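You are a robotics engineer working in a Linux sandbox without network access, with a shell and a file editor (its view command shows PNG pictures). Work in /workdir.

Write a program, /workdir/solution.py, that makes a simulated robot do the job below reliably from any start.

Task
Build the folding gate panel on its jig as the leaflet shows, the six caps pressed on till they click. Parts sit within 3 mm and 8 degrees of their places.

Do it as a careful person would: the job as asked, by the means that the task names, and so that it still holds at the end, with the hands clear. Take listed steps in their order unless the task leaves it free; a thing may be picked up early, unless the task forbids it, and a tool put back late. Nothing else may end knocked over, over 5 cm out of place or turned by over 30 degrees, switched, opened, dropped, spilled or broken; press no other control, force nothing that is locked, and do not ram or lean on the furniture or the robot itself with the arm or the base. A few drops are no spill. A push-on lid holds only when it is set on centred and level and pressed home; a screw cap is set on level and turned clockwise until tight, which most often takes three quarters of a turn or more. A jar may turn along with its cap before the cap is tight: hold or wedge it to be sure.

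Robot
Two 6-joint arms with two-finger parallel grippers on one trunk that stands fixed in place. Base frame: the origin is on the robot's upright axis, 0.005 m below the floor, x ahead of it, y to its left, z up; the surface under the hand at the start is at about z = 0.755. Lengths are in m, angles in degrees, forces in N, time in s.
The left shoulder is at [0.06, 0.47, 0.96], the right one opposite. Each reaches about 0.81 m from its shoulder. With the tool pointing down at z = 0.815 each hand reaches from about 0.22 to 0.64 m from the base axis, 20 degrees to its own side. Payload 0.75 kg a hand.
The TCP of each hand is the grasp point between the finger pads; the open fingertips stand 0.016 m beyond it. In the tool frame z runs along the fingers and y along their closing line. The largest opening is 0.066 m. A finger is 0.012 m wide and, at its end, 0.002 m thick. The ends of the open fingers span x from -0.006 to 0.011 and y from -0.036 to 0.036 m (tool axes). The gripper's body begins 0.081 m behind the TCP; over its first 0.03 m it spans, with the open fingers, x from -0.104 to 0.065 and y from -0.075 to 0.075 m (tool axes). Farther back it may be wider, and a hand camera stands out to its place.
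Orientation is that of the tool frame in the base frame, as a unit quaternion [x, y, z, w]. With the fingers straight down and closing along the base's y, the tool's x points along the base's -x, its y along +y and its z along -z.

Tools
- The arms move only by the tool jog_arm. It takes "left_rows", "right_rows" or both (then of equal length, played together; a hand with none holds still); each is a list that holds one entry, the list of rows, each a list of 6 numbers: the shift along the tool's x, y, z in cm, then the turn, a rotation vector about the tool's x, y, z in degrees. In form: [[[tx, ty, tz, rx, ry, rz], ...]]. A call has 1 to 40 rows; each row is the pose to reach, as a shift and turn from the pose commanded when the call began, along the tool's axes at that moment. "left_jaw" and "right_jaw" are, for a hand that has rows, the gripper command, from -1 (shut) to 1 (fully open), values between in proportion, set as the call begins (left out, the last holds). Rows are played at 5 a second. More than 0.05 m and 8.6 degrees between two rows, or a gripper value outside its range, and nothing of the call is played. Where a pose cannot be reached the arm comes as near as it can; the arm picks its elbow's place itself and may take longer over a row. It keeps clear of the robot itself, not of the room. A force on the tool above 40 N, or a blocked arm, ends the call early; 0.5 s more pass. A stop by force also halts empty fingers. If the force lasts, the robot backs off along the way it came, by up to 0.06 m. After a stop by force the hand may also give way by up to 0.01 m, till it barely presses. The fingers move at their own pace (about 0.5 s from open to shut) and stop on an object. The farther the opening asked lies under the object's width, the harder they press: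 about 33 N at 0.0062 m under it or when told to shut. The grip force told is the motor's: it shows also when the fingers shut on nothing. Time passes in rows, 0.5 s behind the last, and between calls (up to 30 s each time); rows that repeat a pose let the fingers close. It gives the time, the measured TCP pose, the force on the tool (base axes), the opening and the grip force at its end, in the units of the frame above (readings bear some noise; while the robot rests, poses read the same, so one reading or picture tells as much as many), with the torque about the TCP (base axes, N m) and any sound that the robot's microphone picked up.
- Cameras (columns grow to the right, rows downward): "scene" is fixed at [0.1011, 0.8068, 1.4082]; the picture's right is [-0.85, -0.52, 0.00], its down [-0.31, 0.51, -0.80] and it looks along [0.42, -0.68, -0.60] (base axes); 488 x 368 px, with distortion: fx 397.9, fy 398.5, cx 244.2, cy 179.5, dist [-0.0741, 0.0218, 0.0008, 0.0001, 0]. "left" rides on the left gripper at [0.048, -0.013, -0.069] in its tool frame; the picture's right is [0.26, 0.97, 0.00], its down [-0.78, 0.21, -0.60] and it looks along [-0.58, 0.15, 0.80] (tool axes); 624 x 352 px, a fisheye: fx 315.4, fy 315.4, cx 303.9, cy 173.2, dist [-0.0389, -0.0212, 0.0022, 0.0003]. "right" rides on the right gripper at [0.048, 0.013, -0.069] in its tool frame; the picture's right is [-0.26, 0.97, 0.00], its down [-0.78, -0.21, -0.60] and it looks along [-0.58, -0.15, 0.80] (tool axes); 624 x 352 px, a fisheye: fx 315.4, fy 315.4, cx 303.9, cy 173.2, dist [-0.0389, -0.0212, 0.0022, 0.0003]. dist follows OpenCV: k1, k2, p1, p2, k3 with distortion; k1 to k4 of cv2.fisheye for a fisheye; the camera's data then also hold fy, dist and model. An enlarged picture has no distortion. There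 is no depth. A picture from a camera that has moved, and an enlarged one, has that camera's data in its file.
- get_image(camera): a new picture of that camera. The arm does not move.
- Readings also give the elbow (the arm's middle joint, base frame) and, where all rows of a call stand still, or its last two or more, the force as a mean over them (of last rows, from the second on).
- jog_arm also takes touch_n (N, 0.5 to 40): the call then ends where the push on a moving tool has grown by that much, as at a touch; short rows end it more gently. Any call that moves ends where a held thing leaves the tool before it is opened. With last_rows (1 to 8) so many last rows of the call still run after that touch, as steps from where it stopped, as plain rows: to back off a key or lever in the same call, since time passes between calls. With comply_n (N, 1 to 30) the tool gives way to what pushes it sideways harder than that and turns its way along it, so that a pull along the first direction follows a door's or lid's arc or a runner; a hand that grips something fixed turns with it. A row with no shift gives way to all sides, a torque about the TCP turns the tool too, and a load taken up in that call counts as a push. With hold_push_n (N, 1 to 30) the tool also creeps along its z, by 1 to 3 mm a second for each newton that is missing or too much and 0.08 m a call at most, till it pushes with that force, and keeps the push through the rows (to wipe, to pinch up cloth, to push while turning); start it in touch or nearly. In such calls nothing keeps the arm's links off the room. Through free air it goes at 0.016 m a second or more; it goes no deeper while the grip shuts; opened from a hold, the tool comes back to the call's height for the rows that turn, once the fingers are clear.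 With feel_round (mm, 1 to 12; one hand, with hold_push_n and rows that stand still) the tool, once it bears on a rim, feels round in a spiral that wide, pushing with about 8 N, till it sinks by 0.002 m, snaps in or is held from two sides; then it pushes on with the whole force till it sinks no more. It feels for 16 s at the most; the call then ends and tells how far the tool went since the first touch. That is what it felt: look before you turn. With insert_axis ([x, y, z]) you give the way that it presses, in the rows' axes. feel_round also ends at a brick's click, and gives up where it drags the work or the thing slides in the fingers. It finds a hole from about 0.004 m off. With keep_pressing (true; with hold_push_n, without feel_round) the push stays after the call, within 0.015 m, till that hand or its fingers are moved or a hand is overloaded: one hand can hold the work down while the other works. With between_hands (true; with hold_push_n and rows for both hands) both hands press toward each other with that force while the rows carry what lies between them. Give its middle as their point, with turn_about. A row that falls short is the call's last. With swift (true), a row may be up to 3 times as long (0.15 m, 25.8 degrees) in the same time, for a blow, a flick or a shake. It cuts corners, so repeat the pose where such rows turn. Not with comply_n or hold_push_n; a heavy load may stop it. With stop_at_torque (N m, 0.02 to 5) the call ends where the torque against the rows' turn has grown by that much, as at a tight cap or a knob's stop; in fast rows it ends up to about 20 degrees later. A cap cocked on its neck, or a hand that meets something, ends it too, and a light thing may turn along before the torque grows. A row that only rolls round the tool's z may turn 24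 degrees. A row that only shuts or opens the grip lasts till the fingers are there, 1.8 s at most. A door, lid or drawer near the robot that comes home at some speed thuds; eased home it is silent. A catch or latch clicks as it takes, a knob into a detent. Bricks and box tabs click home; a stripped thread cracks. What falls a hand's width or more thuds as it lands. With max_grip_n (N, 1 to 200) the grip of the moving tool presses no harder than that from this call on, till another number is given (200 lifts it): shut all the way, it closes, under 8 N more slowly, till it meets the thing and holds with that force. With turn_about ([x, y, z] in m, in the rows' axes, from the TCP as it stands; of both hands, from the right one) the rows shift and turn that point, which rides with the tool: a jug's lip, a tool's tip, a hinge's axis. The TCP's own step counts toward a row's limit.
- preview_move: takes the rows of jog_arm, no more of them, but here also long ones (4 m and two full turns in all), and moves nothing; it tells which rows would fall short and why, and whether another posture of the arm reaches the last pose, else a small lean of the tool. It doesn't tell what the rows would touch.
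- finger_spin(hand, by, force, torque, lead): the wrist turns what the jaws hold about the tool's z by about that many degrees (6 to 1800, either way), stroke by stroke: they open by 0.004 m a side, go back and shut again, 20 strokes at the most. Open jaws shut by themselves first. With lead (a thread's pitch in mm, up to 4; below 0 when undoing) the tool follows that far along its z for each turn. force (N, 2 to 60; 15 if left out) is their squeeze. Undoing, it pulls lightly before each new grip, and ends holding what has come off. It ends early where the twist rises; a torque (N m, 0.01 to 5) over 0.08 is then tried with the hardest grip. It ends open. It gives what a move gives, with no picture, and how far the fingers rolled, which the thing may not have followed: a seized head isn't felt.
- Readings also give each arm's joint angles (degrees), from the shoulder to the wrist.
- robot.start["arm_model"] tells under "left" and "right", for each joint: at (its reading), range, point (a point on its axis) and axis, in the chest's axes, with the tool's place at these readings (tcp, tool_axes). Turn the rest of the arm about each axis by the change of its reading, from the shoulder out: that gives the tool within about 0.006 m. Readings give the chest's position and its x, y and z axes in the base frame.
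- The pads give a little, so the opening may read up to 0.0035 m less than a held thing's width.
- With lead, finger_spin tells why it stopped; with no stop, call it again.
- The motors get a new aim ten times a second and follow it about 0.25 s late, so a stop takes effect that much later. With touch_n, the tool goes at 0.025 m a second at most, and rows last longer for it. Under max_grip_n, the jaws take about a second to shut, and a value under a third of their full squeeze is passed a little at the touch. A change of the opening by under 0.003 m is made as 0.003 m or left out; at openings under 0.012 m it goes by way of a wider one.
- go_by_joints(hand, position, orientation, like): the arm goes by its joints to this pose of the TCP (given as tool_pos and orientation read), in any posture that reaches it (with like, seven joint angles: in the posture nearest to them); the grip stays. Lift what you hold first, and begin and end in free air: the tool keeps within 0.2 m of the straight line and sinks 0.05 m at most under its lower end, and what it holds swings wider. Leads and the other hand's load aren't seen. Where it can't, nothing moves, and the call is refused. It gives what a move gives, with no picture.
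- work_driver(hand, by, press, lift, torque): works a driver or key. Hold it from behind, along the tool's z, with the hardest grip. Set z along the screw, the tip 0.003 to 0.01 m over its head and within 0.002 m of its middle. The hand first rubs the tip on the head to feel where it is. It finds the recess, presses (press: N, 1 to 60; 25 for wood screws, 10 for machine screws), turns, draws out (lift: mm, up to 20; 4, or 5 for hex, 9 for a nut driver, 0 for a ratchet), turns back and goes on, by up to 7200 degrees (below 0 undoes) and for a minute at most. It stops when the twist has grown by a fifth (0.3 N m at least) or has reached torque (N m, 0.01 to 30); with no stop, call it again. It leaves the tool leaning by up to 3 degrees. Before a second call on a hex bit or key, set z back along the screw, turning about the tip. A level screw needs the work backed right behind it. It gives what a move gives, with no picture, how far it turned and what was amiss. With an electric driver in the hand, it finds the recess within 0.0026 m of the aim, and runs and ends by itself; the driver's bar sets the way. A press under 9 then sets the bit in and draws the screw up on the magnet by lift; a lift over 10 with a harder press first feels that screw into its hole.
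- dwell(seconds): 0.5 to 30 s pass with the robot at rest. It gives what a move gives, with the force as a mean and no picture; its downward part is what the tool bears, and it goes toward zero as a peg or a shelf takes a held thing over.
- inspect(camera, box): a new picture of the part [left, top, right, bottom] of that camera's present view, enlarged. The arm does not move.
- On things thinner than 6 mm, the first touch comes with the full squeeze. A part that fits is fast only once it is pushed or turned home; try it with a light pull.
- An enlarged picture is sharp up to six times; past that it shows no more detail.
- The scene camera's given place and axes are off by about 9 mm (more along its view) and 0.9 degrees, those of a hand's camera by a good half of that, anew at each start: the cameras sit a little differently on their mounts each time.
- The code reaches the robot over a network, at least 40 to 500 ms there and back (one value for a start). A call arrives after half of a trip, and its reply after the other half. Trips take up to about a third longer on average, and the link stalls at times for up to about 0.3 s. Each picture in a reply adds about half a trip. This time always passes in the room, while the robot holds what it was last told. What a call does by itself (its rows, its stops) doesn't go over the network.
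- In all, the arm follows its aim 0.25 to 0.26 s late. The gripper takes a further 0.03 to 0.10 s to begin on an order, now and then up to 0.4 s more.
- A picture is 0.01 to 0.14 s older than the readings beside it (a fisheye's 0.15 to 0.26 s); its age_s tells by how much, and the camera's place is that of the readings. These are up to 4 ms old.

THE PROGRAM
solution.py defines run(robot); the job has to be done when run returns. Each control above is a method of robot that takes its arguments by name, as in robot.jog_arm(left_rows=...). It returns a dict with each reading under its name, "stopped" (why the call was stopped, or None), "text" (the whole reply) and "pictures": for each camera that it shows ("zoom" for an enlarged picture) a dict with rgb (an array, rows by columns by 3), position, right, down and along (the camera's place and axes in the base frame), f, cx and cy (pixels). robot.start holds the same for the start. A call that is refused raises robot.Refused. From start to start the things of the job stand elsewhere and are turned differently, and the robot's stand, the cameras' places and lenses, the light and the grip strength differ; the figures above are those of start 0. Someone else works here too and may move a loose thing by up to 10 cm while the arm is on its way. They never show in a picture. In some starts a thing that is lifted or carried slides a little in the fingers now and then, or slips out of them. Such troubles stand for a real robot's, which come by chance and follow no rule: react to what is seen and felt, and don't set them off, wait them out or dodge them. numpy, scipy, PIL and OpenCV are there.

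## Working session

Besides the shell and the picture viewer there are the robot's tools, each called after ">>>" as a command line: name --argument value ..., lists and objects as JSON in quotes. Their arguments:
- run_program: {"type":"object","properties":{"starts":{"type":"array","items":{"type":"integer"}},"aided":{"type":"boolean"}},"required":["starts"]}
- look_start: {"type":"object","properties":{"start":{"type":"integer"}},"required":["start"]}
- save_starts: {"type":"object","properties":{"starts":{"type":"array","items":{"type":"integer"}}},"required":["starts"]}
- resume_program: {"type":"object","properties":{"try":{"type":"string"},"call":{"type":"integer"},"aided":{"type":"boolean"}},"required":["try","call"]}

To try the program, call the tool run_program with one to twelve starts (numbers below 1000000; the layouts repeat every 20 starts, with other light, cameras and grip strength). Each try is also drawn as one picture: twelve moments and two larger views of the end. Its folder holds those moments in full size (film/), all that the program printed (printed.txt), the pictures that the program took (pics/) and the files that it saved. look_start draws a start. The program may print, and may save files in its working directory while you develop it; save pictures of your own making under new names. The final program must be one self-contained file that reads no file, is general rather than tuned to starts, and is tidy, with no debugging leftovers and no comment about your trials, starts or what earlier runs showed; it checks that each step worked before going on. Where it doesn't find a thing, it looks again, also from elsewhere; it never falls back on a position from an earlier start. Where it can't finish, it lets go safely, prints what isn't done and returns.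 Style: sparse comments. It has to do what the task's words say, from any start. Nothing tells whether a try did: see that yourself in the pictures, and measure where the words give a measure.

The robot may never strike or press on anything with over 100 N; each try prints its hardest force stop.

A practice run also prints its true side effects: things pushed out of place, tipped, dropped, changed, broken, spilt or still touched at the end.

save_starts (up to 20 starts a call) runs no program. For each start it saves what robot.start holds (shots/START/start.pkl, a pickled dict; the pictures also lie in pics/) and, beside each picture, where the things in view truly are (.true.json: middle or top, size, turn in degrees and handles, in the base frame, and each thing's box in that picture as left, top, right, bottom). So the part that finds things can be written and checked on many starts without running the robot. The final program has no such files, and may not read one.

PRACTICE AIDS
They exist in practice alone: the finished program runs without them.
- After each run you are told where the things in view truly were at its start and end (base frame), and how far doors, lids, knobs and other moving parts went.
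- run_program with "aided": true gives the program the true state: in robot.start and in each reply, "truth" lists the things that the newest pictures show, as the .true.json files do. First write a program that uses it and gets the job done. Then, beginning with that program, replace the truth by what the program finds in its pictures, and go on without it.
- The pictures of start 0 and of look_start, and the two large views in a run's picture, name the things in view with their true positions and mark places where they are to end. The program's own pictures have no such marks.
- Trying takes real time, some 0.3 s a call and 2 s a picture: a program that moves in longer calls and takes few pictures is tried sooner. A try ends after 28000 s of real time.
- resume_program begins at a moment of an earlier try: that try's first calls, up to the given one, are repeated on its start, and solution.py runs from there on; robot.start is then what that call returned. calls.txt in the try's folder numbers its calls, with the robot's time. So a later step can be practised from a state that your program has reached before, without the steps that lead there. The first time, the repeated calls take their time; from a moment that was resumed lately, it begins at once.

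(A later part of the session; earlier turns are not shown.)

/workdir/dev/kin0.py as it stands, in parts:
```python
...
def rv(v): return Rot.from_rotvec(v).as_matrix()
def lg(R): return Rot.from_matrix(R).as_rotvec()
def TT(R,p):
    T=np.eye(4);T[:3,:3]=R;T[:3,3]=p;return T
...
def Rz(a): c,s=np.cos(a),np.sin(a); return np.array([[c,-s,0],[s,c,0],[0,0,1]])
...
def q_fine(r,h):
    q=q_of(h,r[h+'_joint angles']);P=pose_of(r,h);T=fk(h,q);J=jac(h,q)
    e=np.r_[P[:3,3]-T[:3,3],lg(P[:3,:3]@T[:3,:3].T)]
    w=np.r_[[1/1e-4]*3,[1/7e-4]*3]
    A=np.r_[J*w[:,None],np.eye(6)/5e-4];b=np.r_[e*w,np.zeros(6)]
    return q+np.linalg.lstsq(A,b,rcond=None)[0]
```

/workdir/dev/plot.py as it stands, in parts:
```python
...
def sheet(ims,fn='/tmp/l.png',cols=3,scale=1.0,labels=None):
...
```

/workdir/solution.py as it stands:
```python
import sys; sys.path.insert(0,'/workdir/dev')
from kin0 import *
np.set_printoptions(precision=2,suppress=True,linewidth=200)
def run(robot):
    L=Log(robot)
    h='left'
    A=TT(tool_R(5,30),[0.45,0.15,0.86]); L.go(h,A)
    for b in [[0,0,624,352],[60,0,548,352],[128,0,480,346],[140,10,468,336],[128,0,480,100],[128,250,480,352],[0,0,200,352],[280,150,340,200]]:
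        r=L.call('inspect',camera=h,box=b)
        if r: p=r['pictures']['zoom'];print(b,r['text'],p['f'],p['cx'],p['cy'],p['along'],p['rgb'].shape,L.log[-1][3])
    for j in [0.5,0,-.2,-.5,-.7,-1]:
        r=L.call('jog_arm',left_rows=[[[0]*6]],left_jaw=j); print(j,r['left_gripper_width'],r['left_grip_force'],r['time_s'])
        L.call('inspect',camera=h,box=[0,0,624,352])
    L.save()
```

>>> run_program --starts '[19]' --aided true

```text
start 19: the program ran to its end; ended at 14 s after 21 calls; force stops 0; side effects: none; picture: runs/006_start19/film.png
truly, at the start (base frame, m): gate jig middle [0.453, 0.021, 0.754], turned -85.0 degrees; gate post middle [0.414, 0.303, 0.77], turned -74.0 degrees; gate post middle [0.401, 0.349, 0.77], turned -74.0 degrees; gate post middle [0.388, 0.396, 0.77], turned -74.0 degrees; riveted slat middle [0.454, -0.229, 0.77], turned -85.0 degrees; plain slat middle [0.451, -0.188, 0.767], turned -85.0 degrees; riveted slat middle [0.461, -0.31, 0.77], turned -85.0 degrees; plain slat middle [0.458, -0.27, 0.767], turned -85.0 degrees; brass spacer middle [0.343, 0.221, 0.766], turned -74.0 degrees; brass spacer middle [0.401, 0.237, 0.766], turned -74.0 degrees; brass spacer middle [0.459, 0.254, 0.766], turned -74.0 degrees; brass spacer middle [0.516, 0.27, 0.766], turned -74.0 degrees; press cap middle [0.518, -0.37, 0.762], turned -85.0 degrees; press cap middle [0.323, -0.323, 0.751], turned 24.0 degrees; press cap middle [0.445, -0.368, 0.762], turned 5.0 degrees; press cap middle [0.487, -0.364, 0.762], turned 5.0 degrees
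truly, at the end (base frame, m): gate jig middle [0.453, 0.021, 0.754], turned -85.0 degrees; gate post middle [0.414, 0.303, 0.77], turned -74.0 degrees; gate post middle [0.401, 0.349, 0.77], turned -74.0 degrees; gate post middle [0.388, 0.396, 0.77], turned -74.0 degrees; riveted slat middle [0.454, -0.229, 0.77], turned -85.0 degrees; plain slat middle [0.451, -0.188, 0.767], turned -85.0 degrees; riveted slat middle [0.461, -0.31, 0.77], turned -85.0 degrees; plain slat middle [0.458, -0.27, 0.767], turned -85.0 degrees; brass spacer middle [0.343, 0.221, 0.766], turned -74.0 degrees; brass spacer middle [0.401, 0.237, 0.766], turned -74.0 degrees; brass spacer middle [0.459, 0.254, 0.766], turned -74.0 degrees; brass spacer middle [0.516, 0.27, 0.766], turned -74.0 degrees; press cap middle [0.518, -0.37, 0.762], turned -85.0 degrees; press cap middle [0.323, -0.323, 0.751], turned 24.0 degrees; press cap middle [0.445, -0.368, 0.762], turned 5.0 degrees; press cap middle [0.487, -0.364, 0.762], turned 5.0 degrees
[0, 0, 624, 352] 0.46 times; it has an f, cx and cy of its own 145.5 311.8 311.8 [-0.11 -0.14 -0.98] (624, 624, 3) 0.8067550659179688
[60, 0, 548, 352] 0.75 times; it has an f, cx and cy of its own 237.0 311.6 306.2 [-0.11 -0.14 -0.98] (624, 624, 3) 0.5864574909210205
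[128, 0, 480, 346] 1.32 times; it has an f, cx and cy of its own 416.3 311.6 312.3 [-0.11 -0.14 -0.98] (624, 624, 3) 0.5664851665496826
[140, 10, 468, 336] 1.48 times; it has an f, cx and cy of its own 467.6 311.5 312.2 [-0.11 -0.14 -0.98] (624, 624, 3) 0.5622894763946533
[128, 0, 480, 100] 1.32 times; it has an f, cx and cy of its own 416.3 311.6 514.6 [-0.11 -0.14 -0.98] (624, 624, 3) 0.5709593296051025
[128, 250, 480, 352] 1.30 times; it has an f, cx and cy of its own 411.1 311.6 102.1 [-0.11 -0.14 -0.98] (624, 624, 3) 0.5565972328186035
[0, 0, 200, 352] 0.46 times; it has an f, cx and cy of its own 145.5 311.8 311.8 [-0.11 -0.14 -0.98] (624, 624, 3) 0.6005616188049316
[280, 150, 340, 200] 7.38 times; it has an f, cx and cy of its own 2327.8 266.1 298.3 [-0.11 -0.14 -0.98] (624, 624, 3) 0.5346865653991699
0.5 0.05 0.1 6.3
0 0.033 0.0 7.8
-0.2 0.026 0.1 9.2
-0.5 0.017 0.1 10.6
-0.7 0.01 0.0 12.0
-1 0.0 15.7 13.4
```

```bash
cd /workdir; cat > /tmp/a.py <<'E'
import sys; sys.path.insert(0,'dev')
from kin0 import *; from plot import *
L=pickle.load(open('runs/006_start19/log.pkl','rb'))
Z=[(i,l[2]['pictures']['zoom']) for i,l in enumerate(L) if l[0]=='inspect']
Z=[Z[k] for k in (0,2,4,5,-4,-1)]
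sheet([z[1]['rgb'] for z in Z],labels=[z[0] for z in Z],scale=0.8)
E
python3 /tmp/a.py
```

```text
(no output)
```

View /tmp/l.png

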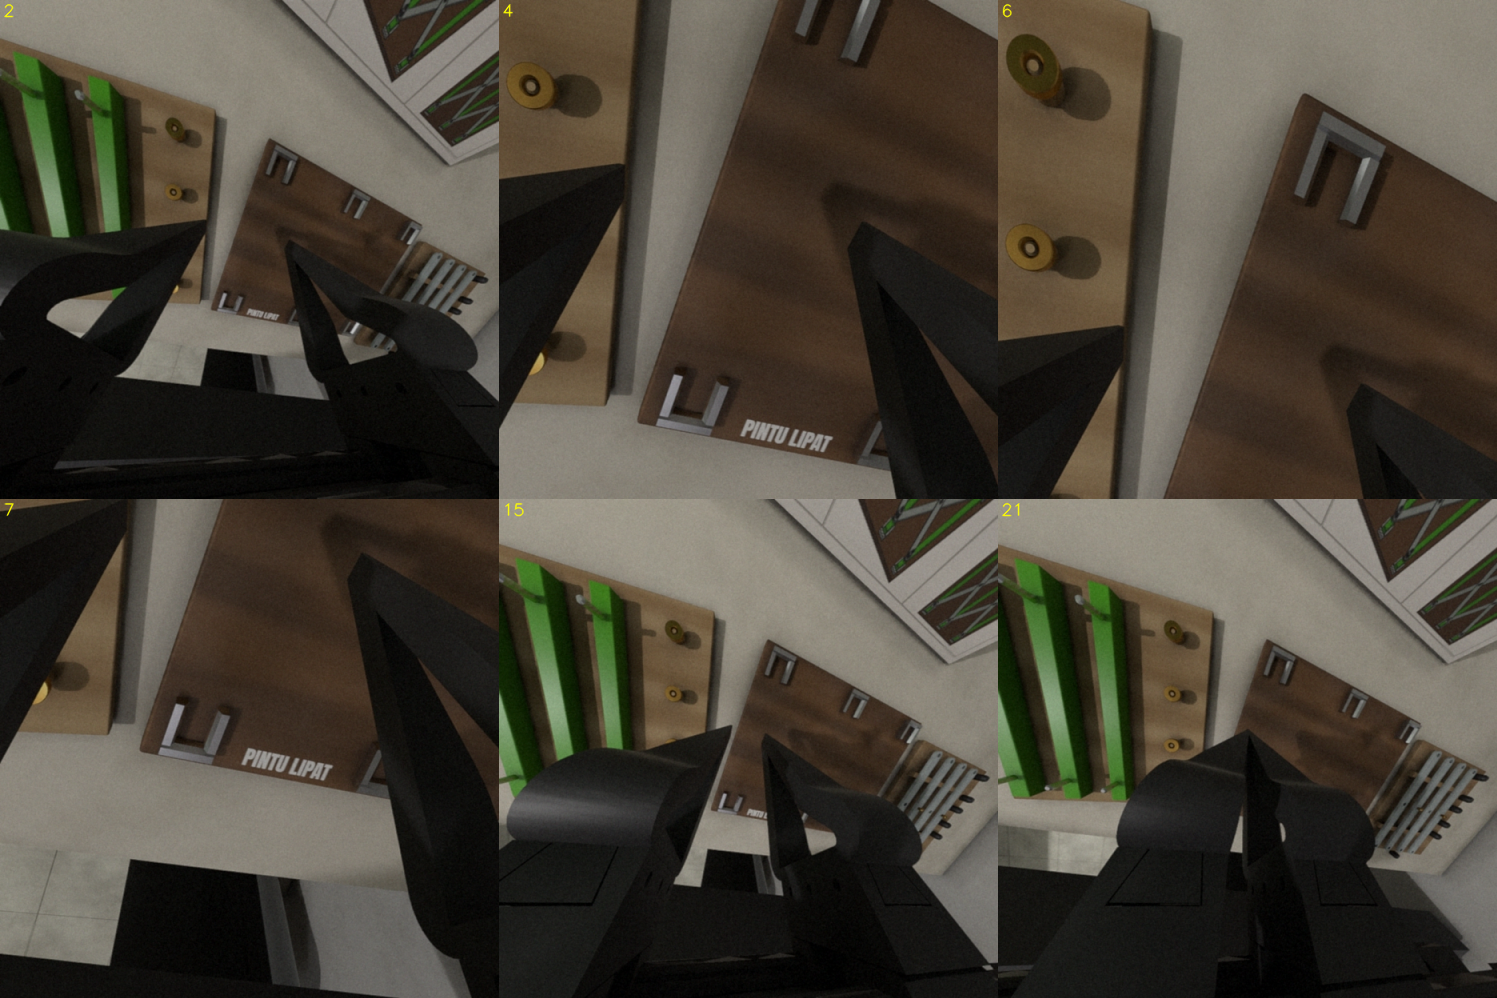

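```bash
cd /workdir
cat > dev/vis0.py <<'E'
import numpy as np, cv2
from scipy.spatial import ConvexHull
from kin0 import *
MM=1e-3
def inv(T): return TT(T[:3,:3].T,-T[:3,:3].T@T[:3,3])
def xf(T,p): return p@T[:3,:3].T+T[:3,3]
TABLE,JIG,WOOD,GREEN,STEEL,ZINC,BRASS,BLACK,HIDDEN=range(9)
LOOKS=np.array([[150,146,135],[62,42,32],[120,90,56],[60,125,25],[90,90,90],[140,146,142],[110,75,18],[22,22,24],[0,0,0]],float)
def feats(rgb):
    s=rgb.sum(-1)+24
    return np.stack([(rgb[...,0]-rgb[...,1])/s*1.3,(rgb[...,1]-rgb[...,2])/s,0.09*np.log(s)],-1)
class Solid:
    def __init__(s,verts,stuff,holes=(),traced=True):
        s.v=np.array(verts,float)*MM; s.stuff=stuff; s.holes=np.array(holes,float).reshape(-1,3)*MM; s.traced=traced
        H=ConvexHull(s.v)
        s.planes,face=np.unique(H.equations.round(7)+0.0,axis=0,return_inverse=True)
        s.edges=np.array([[*np.delete(H.simplices[a],k),face[a],face[b]] for a in range(len(face)) for k,b in enumerate(H.neighbors[a]) if face[a]<face[b]])
        s.mid=(s.v.min(0)+s.v.max(0))/2; s.rad=np.linalg.norm(s.v-s.mid,axis=1).max()
        s.rims=[]
        for x,y,r in s.holes:
            for z in (s.v[:,2].min(),s.v[:,2].max()):
                n=len(s.v); s.v=np.r_[s.v,ring(r,z,x,y)]; s.rims+=[[n+i,n+(i+1)%24] for i in range(24)]
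        s.rims=np.array(s.rims,int).reshape(-1,2)
    def hit(s,o,d):
        out=np.full(len(d),np.inf); m=s.mid-o
        near=np.flatnonzero((d@m)**2>m@m-s.rad**2)
        if not len(near): return out
        d=d[near]; den=d@s.planes[:,:3].T; t=-(s.planes[:,:3]@o+s.planes[:,3])/np.where(den==0,1e-12,den)
        t0=np.where(den<0,t,0).max(1); t1=np.where(den>=0,t,9).min(1); ok=t0<t1
        for x,y,r in s.holes:
            ok&=np.maximum(*[np.linalg.norm(o[:2]+d[:,:2]*t[:,None]-[x,y],axis=1) for t in (t0,t1)])>r
        out[near[ok]]=t0[ok]; return out
    def outline(s,o):
        front=s.planes[:,:3]@o+s.planes[:,3]>0
        return np.r_[s.edges[front[s.edges[:,2]]!=front[s.edges[:,3]],:2],s.rims]
def ring(r,z,x=0,y=0,n=24):
    a=np.arange(n)*2*np.pi/n; return np.c_[x+r*np.cos(a),y+r*np.sin(a),np.full(n,z)]
def lathe(prof,x=0,y=0): return np.concatenate([ring(r,z,x,y) for r,z in prof])
def block(x0,x1,y0,y1,z0,z1,b=0):
    return [[x+sx*i,y+sy*j,z+sz*k] for x,sx in((x0,b),(x1,-b)) for y,sy in((y0,b),(y1,-b)) for z,sz in((z0,b),(z1,-b)) for i,j,k in(((0,1,1),(1,0,1),(1,1,0)) if b else ((0,0,0),))]
class Body:
    def __init__(s,kind,solids,T): s.kind=kind;s.solids=solids;s.T=T
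class Pic:
    def __init__(s,p):
        s.rgb=p['rgb'];s.f=p['f'];s.c=np.array([p['cx'],p['cy']])-0.5
        u,_,v=np.linalg.svd(np.c_[p['right'],p['down'],p['along']]); s.T=TT(u@v,p['position'])
        if 'dist' in p:
            K=np.array([[p['f'],0,p['cx']-.5],[0,p['fy'],p['cy']-.5],[0,0,1]]); s.f=260.;s.c=np.array([450.,260]);K2=np.array([[s.f,0,450],[0,s.f,260],[0,0,1]])
            m=cv2.fisheye.initUndistortRectifyMap(K,np.array(p['dist']),np.eye(3),K2,(900,520),cv2.CV_32FC1)
            s.rgb=cv2.remap(s.rgb,*m,cv2.INTER_LINEAR,borderMode=cv2.BORDER_REPLICATE); s.valid=(m[0]>5)&(m[0]<618)&(m[1]>5)&(m[1]<346)
        else: s.valid=np.ones(s.rgb.shape[:2],bool)
        s.size=np.array(s.rgb.shape[1::-1]); s.img=cv2.GaussianBlur(s.rgb.astype(np.float32),(0,0),0.7)
    def px(s,P): return P[...,:2]/P[...,2:]*s.f+s.c
    def rays(s,u):
        d=np.c_[(u-s.c)/s.f,np.ones(len(u))]; return d/np.linalg.norm(d,axis=1)[:,None]
    def at(s,u): u=u.astype(np.float32); return cv2.remap(s.img,u[...,0],u[...,1],cv2.INTER_LINEAR,borderMode=cv2.BORDER_REPLICATE)
def cast(bodies,cam,d):
    best=np.full(len(d),9.);stuff=np.full(len(d),TABLE);who=np.full(len(d),-1)
    for i,b in enumerate(bodies):
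        M=inv(b.T)@cam; dd=d@M[:3,:3].T
        for s in b.solids:
            t=s.hit(M[:3,3],dd); m=t<best; best[m]=t[m];stuff[m]=s.stuff;who[m]=i
    return best,stuff,who
def samples(bodies,cam,pic,gap=7):
    out=[]
    for i,b in enumerate(bodies):
        M=inv(cam)@b.T;o=inv(M)[:3,3]
        for k,s in enumerate(b.solids):
            if not s.traced: continue
            e=s.outline(o); V=xf(M,s.v); a,c=V[e[:,0]],V[e[:,1]]
            if not len(e) or V[:,2].max()<0.02: continue
            z=np.maximum((a[:,2]+c[:,2])/2,0.06); L=np.linalg.norm(c-a,axis=1)/z*pic.f; cum=np.r_[0,np.cumsum(L)]
            t=np.arange(gap/2,cum[-1],gap); j=np.searchsorted(cum,t)-1; w=((t-cum[j])/L[j])[:,None]
            out.append(np.c_[a[j]*(1-w)+c[j]*w,c[j]-a[j],np.full(len(j),i),np.full(len(j),s.stuff),np.full(len(j),k),e[j],w])
    S=np.concatenate(out); S=S[S[:,2]>0.02]; u=pic.px(S[:,:3]); ok=((u>4)&(u<pic.size-5)).all(1); S,u=S[ok],u[ok]
    ok=pic.valid[u[:,1].astype(int),u[:,0].astype(int)];S,u=S[ok],u[ok]
    t=pic.px(S[:,:3]+1e-3*S[:,3:6])-u; n=t[:,::-1]*[1,-1]/(np.linalg.norm(t,axis=1)[:,None]+1e-12)
    dist,stuff,who=[x.reshape(2,-1) for x in cast(bodies,cam,pic.rays(np.r_[u-0.7*n,u+0.7*n]))]
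    r=np.linalg.norm(S[:,:3],axis=1)
    own=(who==S[:,6])&(stuff==S[:,7])&(abs(dist-r)<0.02)
    flip=own[1]&~own[0]; n[flip]*=-1
    back=np.where(flip,stuff[0],stuff[1]); far=np.where(flip,dist[0],dist[1])
    ok=(own[0]^own[1])&(back!=S[:,7])&(back!=HIDDEN)&(far>r-0.002)
    return S[ok],u[ok],n[ok],back[ok]
def search(pic,S,u,n,back,R):
    step=max(1,R/20); k=np.arange(-np.ceil(R/step)-3,np.ceil(R/step)+3.1)*step
    U=u[:,None]+n[:,None]*k[:,None]; t=(n[:,::-1]*[1,-1])[:,None]*1.5
    P=(pic.at(U-t)+pic.at(U)+pic.at(U+t))/3
    d=feats(LOOKS[back])-feats(LOOKS[S[:,7].astype(int)]); d/=(d*d).sum(1)[:,None]
    g=(feats(P)*d[:,None]).sum(-1)
    wide=(g[:,6:]+g[:,5:-1]-g[:,1:-5]-g[:,:-6])/2
    sharp=np.linalg.norm(P[:,2:]-P[:,:-2],axis=-1)
    a,b,c=sharp[:,1:-3],sharp[:,2:-2],sharp[:,3:-1]
    peak=(b>=a)&(b>c); pos=k[3:-3]+step*np.where(peak,0.5*(a-c)/np.minimum(a-2*b+c,-1e-6),0)
    fine=g[:,4:-2]-g[:,2:-4]
    score=np.where(peak&(wide>0.25),np.sqrt(np.clip(wide,0,1.2)*np.clip(fine,0,1)),0)
    return pos,score
def fit(bodies,cam,pics,free=(),sched=(0.03,0.012,0.005,0.002,0.0012),sig=(0.02,0.1),full=()):
    """cam + planar bodies"""
    cam=cam.copy(); N=6+3*len(free)
    for rad in sched:
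        A=[];POS=[];SC=[];RR=[];keep=[]
        for pic in pics:
            S,u,n,back=samples(bodies,cam,pic)
            if not len(S): continue
            R=max(3,rad*pic.f/np.median(S[:,2]))
            pos,score=search(pic,S,u,n,back,R)
            P=S[:,:3]; g=np.c_[n,-(n*P[:,:2]).sum(1)/P[:,2]]*pic.f/P[:,2:]
            J=np.zeros((len(S),N)); J[:,:3]=-g; J[:,3:6]=-np.cross(P,g)
            gw=g@cam[:3,:3].T;W=xf(cam,P)
            for k,i in enumerate(free):
                m=S[:,6]==i; J[m,6+3*k:8+3*k]=gw[m,:2]; J[m,8+3*k]=np.cross(W[m]-bodies[i].T[:3,3],gw[m])[:,2]
            keep.append([pic,S,u,n,J,pos,score,R,gw,back])
        x=np.zeros(N); prior=np.diag(np.r_[[sig[0]]*3,[sig[1]]*3,[0.02,0.02,0.1]*len(free)]**-2.)
        for shrink in (1,.7,.5,.35,.25,.2):
            H=prior.copy();b=np.zeros(N);res=[]
            for pic,S,u,n,J,pos,score,R,gw,back in keep:
                s=max(R*shrink*.6,1.0); e=pos-(J@x)[:,None]; w=score*np.exp(-e*e/(2*s*s)); k=w.argmax(1); i=np.arange(len(k))
                w=w[i,k]; y=pos[i,k]; H+=J.T@(J*(w/s**2)[:,None]); b+=J.T@(w*y/s**2); res.append(dict(pic=pic,S=S,u=u,n=n,J=J,y=y,w=w,gw=gw,back=back))
            x=np.linalg.solve(H,b)
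        cam=cam@TT(rv(x[3:6]),x[:3])
        for k,i in enumerate(free):
            B=bodies[i]; B.T=TT(Rz(x[8+3*k])@B.T[:3,:3],B.T[:3,3]+[*x[6+3*k:8+3*k],0])
    for r in res: r['e']=r['y']-r['J']@x
    return cam,res
def draw(r,scale=1):
    im=cv2.resize(r['pic'].rgb,None,fx=scale,fy=scale,interpolation=cv2.INTER_CUBIC); im=(255*(im/255.)**.7).astype(np.uint8)
    for u,n,y,w,e in zip(r['u'],r['n'],r['y'],r['w'],r['e']):
        p=((u+.5)*scale-.5)
        cv2.circle(im,tuple((p*16).astype(int)),18,(0,255,255) if w>.15 and abs(e)<1.2 else (255,0,0),-1,cv2.LINE_AA,4)
    return im
def ortho(pic,cam,T,z,box,res=0.5):
    x=np.arange(box[0],box[1],res)+res/2;y=np.arange(box[3],box[2],-res)-res/2;X,Y=np.meshgrid(x,y)
    P=xf(inv(cam)@T,np.dstack([X,Y,np.full_like(X,z)])*MM);u=pic.px(P).astype(np.float32)
    return cv2.remap(pic.rgb,u[...,0],u[...,1],cv2.INTER_CUBIC)
E
cat > dev/geo0.py <<'E'
from vis0 import *
G=dict(jx=150,jy=125,jh=12,jb=1,pitch=122,ny=0,ni=8.8,no=15,nt=12,nl=87,nh=21,nc=17,ei=110.8,eo=117,et=114,ew=15,
  pw=8,pl=110,ph=14,pb=.6,py=86,pr=3,pt=31,pc=29,prt=1.8,
  sw=8,sl=105,st=4,sr=3.6,rr=3,rt=10,rc=8.5,rrt=1.8,
  wr=8,wt=4,wb=.4,wh=3.6,cr=7.6,ch=14,cc=12,crt=6,
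  ax0=-125,ax1=85,ay=125,ah=11,ab=.8,bx0=-90,bx1=140,by=125)
def shapes(G):
    g=type('g',(),G); S={}
    J=[Solid(block(-g.jx,g.jx,-g.jy,g.jy,0,g.jh,g.jb),JIG)]
    for x in(-g.pitch,0,g.pitch):
        for e in(-1,1):
            for s in(-1,1):
                J.append(Solid([[x+s*a,g.ny+e*y,z] for y in(g.nl,g.ei) for a,z in((g.ni,g.jh),(g.no,g.jh),(g.no,g.nh),(g.nt,g.nh),(g.ni,g.nc))],STEEL))
            J.append(Solid([[x+a,g.ny+e*y,z] for a in(-g.ew,g.ew) for y,z in((g.ei,g.jh),(g.eo,g.jh),(g.eo,g.nh),(g.et,g.nh),(g.ei,g.nc))],STEEL))
    S['gate jig']=J
    S['gate post']=[Solid(block(-g.pw,g.pw,-g.pl,g.pl,0,g.ph,g.pb),GREEN)]+[Solid(lathe([(g.pr,g.ph),(g.pr,g.pc),(g.prt,g.pt)],0,y),STEEL) for y in(-g.py,g.py)]
    bar=np.concatenate([lathe([(g.sw,0),(g.sw,g.st)],0,y) for y in(-g.sl,g.sl)]); ends=[(0,-g.sl,g.sr),(0,g.sl,g.sr)]
    S['plain slat']=[Solid(bar,ZINC,ends+[(0,0,g.sr)])]
    S['riveted slat']=[Solid(bar,ZINC,ends),Solid(lathe([(g.rr,g.st),(g.rr,g.rc),(g.rrt,g.rt)]),BRASS)]
    S['brass spacer']=[Solid(lathe([(g.wr-g.wb,0),(g.wr,g.wb),(g.wr,g.wt-g.wb),(g.wr-g.wb,g.wt)]),BRASS,[(0,0,g.wh)])]
    S['press cap']=[Solid(lathe([(g.cr,0),(g.cr,g.cc),(g.crt,g.ch)]),BLACK)]
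    S['trayA']=[Solid(block(g.ax0,g.ax1,-g.ay,g.ay,0,g.ah,g.ab),WOOD)]
    S['trayB']=[Solid(block(g.bx0,g.bx1,-g.by,g.by,0,g.ah,g.ab),WOOD)]
    return S
MOUNT={'left':TT(rv(np.radians([-31.2,-24.0,72.39])),np.array([46.9,-13.6,-69.05])*MM),'right':TT(rv(np.radians([-25.73,-33.4,100.85])),np.array([47.75,13.4,-68.48])*MM)}
def hand_mask(w):
    return [Solid([[x,s*(w/2+y),z] for x,y,z in[(-10,-4,20),(10,-4,20),(-10,7,20),(10,7,20),(-25,-4,-60),(25,-4,-60),(-25,40,-60),(25,40,-60)]],HIDDEN,traced=False) for s in(-1,1)]
def truth_bodies(T,S):
    B=[Body(t['name'],S[t['name']],TT(Rz(np.radians(t['yaw'])),[*t['centre'][:2],t['foot_top_z'][0]])) for t in T]
    z=B[0].T[2,3]
    P=[b for b in B if b.kind=='gate post']; B.append(Body('trayA',S['trayA'],TT(P[0].T[:3,:3],[*np.mean([b.T[:2,3] for b in P],0),z])))
    P=[b for b in B if 'slat' in b.kind]; B.append(Body('trayB',S['trayB'],TT(P[0].T[:3,:3],[*np.mean([b.T[:2,3] for b in P],0),z])))
    return B
E
cat > /tmp/a.py <<'E'
import sys; sys.path.insert(0,'dev')
from geo0 import *; from plot import *
np.set_printoptions(precision=2,suppress=True,linewidth=200)
L=pickle.load(open('runs/005_start19/log.pkl','rb'))
S=shapes(G);B=truth_bodies(L[0][2]['truth'],S)
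ims=[]
def grid(im,box,res):
    im=im.copy()
    for x in range(-200,201,50):
        cv2.line(im,(int((x-box[0])/res),0),(int((x-box[0])/res),2000),(0,200,255) if x else (255,0,0),1);cv2.line(im,(0,int((box[3]-x)/res)),(2000,int((box[3]-x)/res)),(0,200,255) if x else (255,0,0),1)
    return im
for i,b in((2,0),(33,-2),(49,-1)):
    h=L[i][1]['camera'];pic=Pic(L[i][2]['pictures'][h]);cam=pic.T
    for k in range(3):
        cam,res=fit(B[:-2]+[Body('hand',hand_mask(66),cam@inv(MOUNT[h]))],cam,[pic],sched=(.03,.012,.005,.002)[k:])
    D=inv(pic.T)@cam;print(D[:3,3]*1000,np.degrees(lg(D[:3,:3])))
    box=[-160,160,-150,150]
    ims+=[grid(ortho(pic,cam,B[b].T,11,box),box,.5)]
sheet(ims,cols=3)
E
time python3 /tmp/a.py
```

```text
[-14.74  -9.04   1.97] [-4.87  5.88 -2.78]
[-10.25 -12.39   7.47] [-6.22  4.42 -4.54]
[-10.17   6.22   7.04] [ 3.13  4.6  -5.4 ]
real	0m0.889s
user	0m0.891s
sys	0m0.137s
```

View /tmp/l.png

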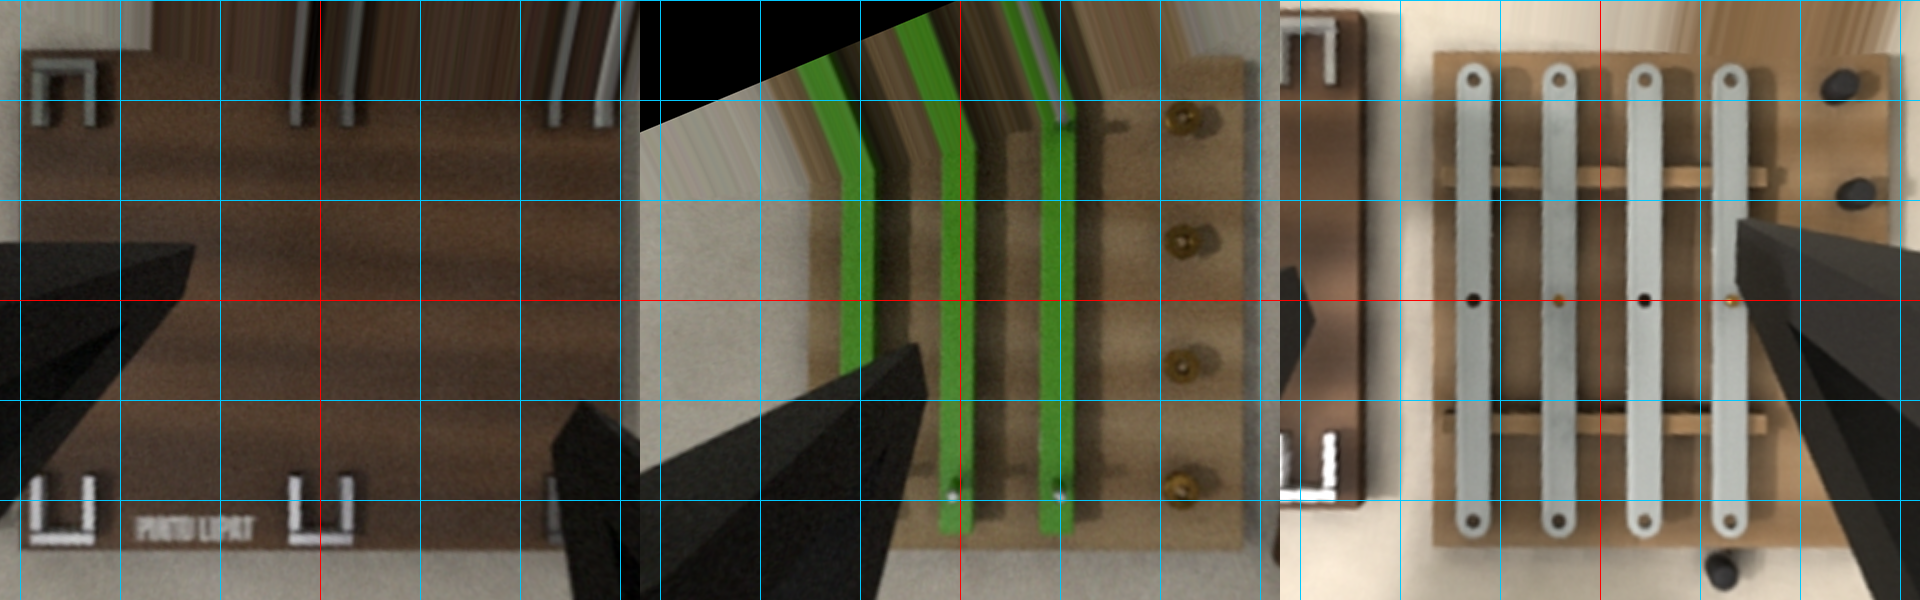

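```bash
cd /workdir; cat > dev/bundle0.py <<'E'
import sys; sys.path.insert(0,'dev')
from geo0 import *; from plot import *
np.set_printoptions(precision=2,suppress=True,linewidth=200)
G.update(pitch=125,py=85,ax0=-75,ax1=141,ay=123,bx0=-84,bx1=144,by=124)
S=shapes(G)
SC=[]
for run in ['005_start19','005_start10']:
    L=pickle.load(open(f'runs/{run}/log.pkl','rb'))
    B=truth_bodies(L[0][2]['truth'],S); looks=[];E={h:np.eye(4) for h in SG}
    for i,l in enumerate(L):
        if l[0]!='get_image': continue
        h=l[1]['camera'];pics=[Pic(l[2]['pictures'][h])]
        if i+1<len(L) and L[i+1][0]=='inspect': pics.append(Pic(L[i+1][2]['pictures']['zoom']))
        best=None
        for E0 in (E[h],np.eye(4)):
            cam=pics[0].T@E0
            for k in range(3):
                cam,res=fit(B+[Body('hand',hand_mask(66),cam@inv(MOUNT[h]))],cam,pics[:1],sched=(.03,.012,.005,.002)[k:])
            sc=np.mean((res[0]['w']>.15))
            if best is None or sc>best[0]: best=(sc,cam)
        sc,cam=best
        D=inv(pics[0].T)@cam
        if sc>.6: E[h]=D; looks.append(dict(h=h,pics=pics,cam=cam,r=L[i-1][2],i=i))
        else: print('bad',run,i,sc)
    SC.append((B,looks))
keys=[k for k in G if k not in('jx','jy','pl','pt','ah','wt','st','ch','rt','nh')]
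G0=dict(G)
for it in range(7):
    S=shapes(G); dS={}
    for k in keys:
        S2=shapes({**G,k:G[k]+.01}); dS[k]={n:[(b.v-a.v)/.01 for a,b in zip(S[n],S2[n])] for n in S}
    H=np.eye(len(keys))/.7**2;b=np.zeros(len(keys));ims=[];tot=[]
    for B,looks in SC:
        for x in B: x.solids=S[x.kind]
        nb=len(B);n=len(keys)+4*nb
        Hs=np.zeros((n,n));bs=np.zeros(n)
        for lk in looks:
            cam,res=fit(B+[Body('hand',hand_mask(66),lk['cam']@inv(MOUNT[lk['h']]))],lk['cam'],lk['pics'],sched=((.008,),(.005,),(.003,),(.002,))[min(it,3)])
            lk['cam']=cam;A=[];W=[];Y=[];ims.append(draw(res[-1]))
            for r in res:
                s=r['S'];J=np.zeros((len(s),n));Wp=xf(cam,s[:,:3])
                for bi in np.unique(s[:,6]).astype(int):
                    m=s[:,6]==bi;o=len(keys)+4*bi
                    J[m,o:o+3]=r['gw'][m]*MM;J[m,o+3]=np.cross(Wp[m]-B[bi].T[:3,3],r['gw'][m])[:,2]*.01
                    for si in np.unique(s[m,8]).astype(int):
                        mm=m&(s[:,8]==si);gl=r['gw'][mm]@B[bi].T[:3,:3];w=s[mm,11:12]
                        for ki,k in enumerate(keys):
                            d=dS[k][B[bi].kind][si]
                            if d.any(): J[mm,ki]=((d[s[mm,9].astype(int)]*(1-w)+d[s[mm,10].astype(int)]*w)*gl).sum(1)
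                A.append(np.c_[r['J'],J]);W.append(r['w']*(1 if r['pic'].f>300 else .2));Y.append(r['e']);tot+=list(r['e'][r['w']>.1])
            A,W,Y=map(np.concatenate,(A,W,Y));HH=A.T@(A*W[:,None]);bb=A.T@(W*Y);K=HH[6:,:6]@np.linalg.inv(HH[:6,:6]+1e-3*np.eye(6))
            Hs+=HH[6:,6:]-K@HH[:6,6:];bs+=bb[6:]-K@bb[:6]
        nk=len(keys);P=np.eye(4*nb)*.1;P[:4,:4]*=1e9
        Hi=np.linalg.inv(Hs[nk:,nk:]+P);K=Hs[:nk,nk:]@Hi;H+=Hs[:nk,:nk]-K@Hs[nk:,:nk];b+=bs[:nk]-K@bs[nk:]
        B[0].tmp=(Hi,bs[nk:],Hs[nk:,:nk])
    x=np.linalg.solve(H,b)
    for k,d in zip(keys,x): G[k]=max(G[k]+d,.05) if k in('jb','pb','wb','ab') else G[k]+d
    for B,looks in SC:
        Hi,bb,C=B[0].tmp;y=(Hi@(bb-C@x)).reshape(-1,4)
        for o,d in zip(B,y): o.T=TT(Rz(d[3]*.01)@o.T[:3,:3],o.T[:3,3]+d[:3]*MM)
    print(it,np.std(tot),len(tot),abs(x).max())
print({k:round(float(v),2) for k,v in G.items()})
for B,looks in SC: print([(o.kind[:6],round(float(o.T[2,3]-B[0].T[2,3])*1e3,2)) for o in B])
pickle.dump((G,[[(l['h'],l['cam'],l['pics'][0].T,l['r']) for l in looks] for B,looks in SC]),open('/tmp/bundle.pkl','wb'))
z=[i for i in ims if i.shape[0]==624]
sheet([z[k] for k in(0,3,7,9,12,14)])
E
time python3 dev/bundle0.py
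```

```text
bad 005_start19 6 0.5602240896358543
bad 005_start19 8 0.581081081081081
bad 005_start19 10 0.42424242424242425
bad 005_start19 16 0.4409221902017291
bad 005_start19 22 0.5448717948717948
bad 005_start19 25 0.46612466124661245
bad 005_start19 31 0.5527950310559007
bad 005_start19 41 0.5
bad 005_start19 74 0.5844155844155844
bad 005_start19 76 0.5419847328244275
bad 005_start19 78 0.5625
bad 005_start10 2 0.22718052738336714
bad 005_start10 6 0.4757834757834758
bad 005_start10 10 0.5175438596491229
bad 005_start10 16 0.4542372881355932
bad 005_start10 19 0.562962962962963
bad 005_start10 22 0.3408450704225352
bad 005_start10 25 0.5054545454545455
bad 005_start10 31 0.381294964028777
bad 005_start10 74 0.5343283582089552
bad 005_start10 76 0.5426356589147286
0 1.2172445961683602 20835 1.658666733311286
1 0.6442353129058335 20738 0.486182622969218
2 0.5305144197086551 20195 0.22795409050831936
3 0.49857625759868307 19811 0.2437755682380484
4 0.4919754673676588 19758 0.21851731246078382
5 0.4880015396909963 19768 0.18071039972788586
6 0.48520936773064627 19902 0.1783674947090706
{'jx': 150.0, 'jy': 125.0, 'jh': 14.68, 'jb': 2.8, 'pitch': 125.24, 'ny': -0.02, 'ni': 9.02, 'no': 14.78, 'nt': 10.69, 'nl': 85.22, 'nh': 21.0, 'nc': 18.15, 'ei': 111.12, 'eo': 117.03, 'et': 112.98, 'ew': 14.84, 'pw': 7.8, 'pl': 110.0, 'ph': 14.2, 'pb': 0.69, 'py': 85.24, 'pr': 2.94, 'pt': 31.0, 'pc': 30.06, 'prt': 2.16, 'sw': 7.92, 'sl': 105.24, 'st': 4.0, 'sr': 3.64, 'rr': 2.87, 'rt': 10.0, 'rc': 9.01, 'rrt': 1.75, 'wr': 8.43, 'wt': 4.0, 'wb': 0.25, 'wh': 2.79, 'cr': 7.68, 'ch': 14.0, 'cc': 10.68, 'crt': 5.71, 'ax0': -76.66, 'ax1': 142.63, 'ay': 124.92, 'ah': 11.0, 'ab': 1.58, 'bx0': -84.84, 'bx1': 144.93, 'by': 124.78}
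[('gate j', 0.0), ('gate p', 9.89), ('gate p', 10.18), ('gate p', 10.34), ('rivete', 20.66), ('plain ', 20.44), ('rivete', 20.83), ('plain ', 20.63), ('brass ', 17.64), ('brass ', 19.26), ('brass ', 19.36), ('brass ', 19.23), ('press ', 10.52), ('press ', -1.01), ('press ', 10.34), ('press ', 10.28), ('trayA', 0.58), ('trayB', 0.24)]
[('gate j', 0.0), ('gate p', 10.21), ('gate p', 9.94), ('gate p', 9.54), ('rivete', 20.32), ('plain ', 20.07), ('rivete', 20.48), ('plain ', 20.45), ('brass ', 20.14), ('brass ', 19.64), ('brass ', 19.5), ('brass ', 19.25), ('press ', -0.39), ('press ', 10.23), ('press ', 10.1), ('press ', 9.94), ('trayA', 0.38), ('trayB', 0.1)]
real	0m23.983s
user	0m31.007s
sys	0m0.760s
```

View /tmp/l.png

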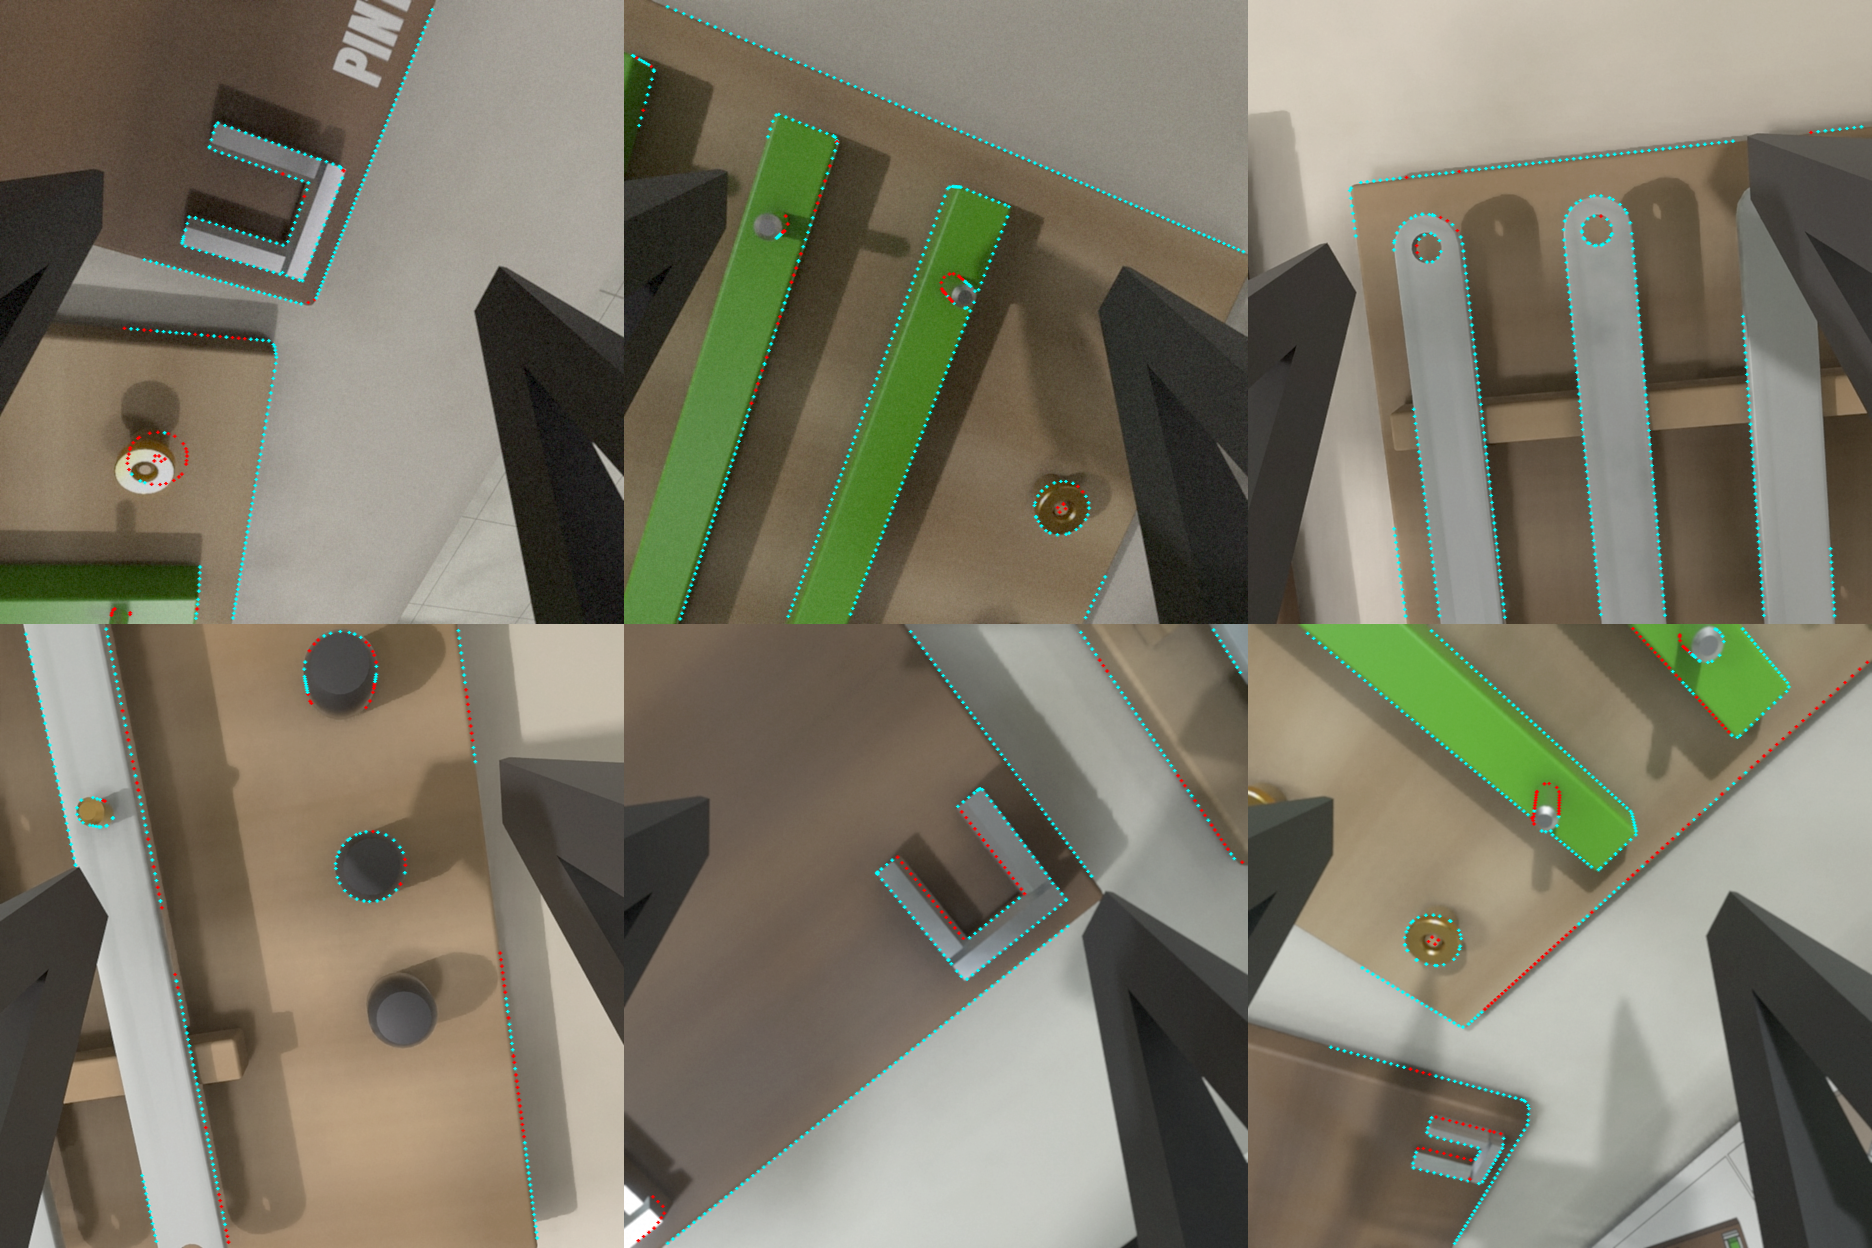

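```bash
cd /workdir; cat > /tmp/a.py <<'E'
import sys; sys.path.insert(0,'dev')
from geo0 import *
from scipy.optimize import least_squares
np.set_printoptions(precision=2,suppress=True,linewidth=200)
G,R=pickle.load(open('/tmp/bundle.pkl','rb'))
for looks in R:
  for h in SG:
    D=[(q_fine(r,h),cam) for hh,cam,T,r in looks if hh==h]
    if h=='left':
      for q,cam in D:
        T=fk(h,q);U=cam@inv(MOUNT[h]); print(np.degrees(q).round(0),(U[:3,3]-T[:3,3])*1e3,np.degrees(lg(U[:3,:3]@T[:3,:3].T)),'tool',(inv(T)@U)[:3,3]*1e3,np.degrees(lg(T[:3,:3].T@U[:3,:3])))
    def res(x):
        o=[]
        for q,cam in D:
            T=fk(h,q+np.radians(x[:6]))@TT(rv(np.radians(x[9:12])),x[6:9]*1e-3);U=cam@inv(MOUNT[h])
            o+=[*(U[:3,3]-T[:3,3])*1e3,*np.degrees(lg(U[:3,:3]@T[:3,:3].T))*3]
        return np.r_[o,x*.1]
    s=least_squares(res,np.zeros(12),loss='soft_l1');r=res(s.x)[:-12].reshape(-1,6)
    print(h,len(D),s.x,r.std(0)/[1,1,1,3,3,3])
E
python3 /tmp/a.py
```

```text
[-54.  35. -27.  19.  60. 139.] [ 2.31  5.87 -2.06] [-4.68  5.73  3.28] tool [-0.87 -6.27  2.01] [-4.1  -3.86 -5.81]
[ -39.   34.  -23.  -22.   68. -117.] [ 0.4   0.27 11.9 ] [-5.8   4.08  3.54] tool [  4.46  -0.05 -11.04] [-1.9   6.24 -4.5 ]
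[ -47.   25.   15.   -9.   44. -136.] [-0.94 -1.6   3.73] [-3.85  3.85  6.51] tool [ 2.09  1.1  -3.43] [-3.06  3.6  -7.05]
[-40.  41.  -9.  30.  40. 120.] [ 2.54 11.25 -6.35] [-5.3   3.3   5.67] tool [ -0.86 -11.17   6.92] [-1.91 -3.38 -7.49]
[-65.  53. -32.  15.  43. 152.] [6.15 4.26 2.05] [-3.53  6.35  4.72] tool [ 2.09 -7.39 -1.1 ] [-3.86 -2.02 -7.49]
[-35.   0.  23.  24.  54. 118.] [-2.73  3.48 -7.23] [-5.81  3.72  4.85] tool [-4.53 -3.99  5.95] [-2.23 -5.21 -6.24]
[-26.  21.  22.  40.  32. 106.] [ 0.03 13.1  -7.59] [-5.41  2.91  6.63] tool [ -0.56 -12.43   8.63] [-0.66 -4.43 -7.85]
[-18.  30.   0.   0.  61.  57.] [-0.09  3.66 -2.08] [-6.5   2.    5.56] tool [3.52 0.91 2.11] [ 3.72 -5.8  -5.46]
[-30.  27.   8.   0.  55. -19.] [-4.71  2.86 -1.19] [-5.54  2.37  6.12] tool [5.13 1.94 1.28] [ 5.97  1.35 -6.02]
[-35.   0.  23.  24.  55. 117.] [-3.02  3.42 -7.08] [-5.74  3.71  4.76] tool [-4.66 -4.01  5.76] [-2.16 -5.27 -6.07]
left 10 [ 2.7  -1.12  1.08 -7.32 -0.22  0.33  2.41  3.48  4.3  -0.22 -0.19  0.33] [1.95 0.92 1.67 0.2  0.35 0.18]
right 10 [ 1.79 -0.    0.26 -4.32 -1.24 -1.5  -6.22  0.73  6.75 -0.14 -0.01 -1.49] [0.45 0.48 0.46 0.18 0.18 0.08]
[ -39.   31.  -18.  -22.   66. -117.] [-4.73 -1.06 -4.54] [ 1.03 -0.22 -4.51] tool [-0.51  4.54  4.82] [-1.71 -1.11  4.16]
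[-53.  21.  -5.   0.  76. -22.] [ 3.56 11.91 -4.68] [ 1.25  0.94 -4.23] tool [ 2.84 11.99  4.97] [-0.72  1.37  4.23]
[ -48.   24.   18.   -8.   42. -137.] [-2.76  0.6  -5.1 ] [ 1.41  0.86 -4.25] tool [-1.58  2.66  4.93] [-1.39 -1.51  4.07]
[-67.  51. -28.  17.  41. 148.] [ 4.47 -1.16 -8.48] [ 3.   -0.44 -3.3 ] tool [-0.61 -2.21  9.38] [ 0.53 -1.75  4.09]
[-29.  -4.  27.  22.  51. 124.] [ 8.58 -0.06 -5.14] [ 2.34  2.12 -3.46] tool [5.42 2.42 8.05] [ 1.16 -1.38  4.33]
[-27.  21.  21.  40.  32. 105.] [ 9.97  1.32 -5.08] [ 2.87  1.72 -3.19] tool [6.29 1.57 9.22] [ 1.29 -0.81  4.36]
[-19.  30.  -0.   0.  61.  55.] [ 3.67  5.46 -5.56] [ 0.11  0.91 -4.05] tool [4.21 5.04 5.58] [0.79 0.38 4.06]
[-33.  16.  36.  47.  16. 113.] [ 8.36 -0.05 -5.18] [ 3.47  0.69 -3.54] tool [ 4.76 -1.24  8.51] [ 1.2  -1.19  4.7 ]
[-29.  22.  19.   0.  51. -19.] [-0.19  8.96 -5.1 ] [ 0.8   1.46 -3.86] tool [1.78 8.71 5.22] [-0.57  1.54  3.86]
[-29.  -4.  27.  22.  52. 123.] [ 8.69  0.1  -5.03] [ 2.19  2.12 -3.42] tool [5.65 2.39 7.95] [ 1.08 -1.38  4.23]
left 10 [ 0.53  0.96 -1.19 -0.09  1.81  2.37  2.67  5.66  4.01 -0.41 -0.37  2.4 ] [0.82 1.42 0.84 0.09 0.17 0.24]
right 12 [ 1.98 -0.45  0.81 -3.79 -2.21 -1.2   0.58  2.68  0.48  0.19 -0.17 -1.2 ] [1.33 1.5  0.79 0.21 0.24 0.13]
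```

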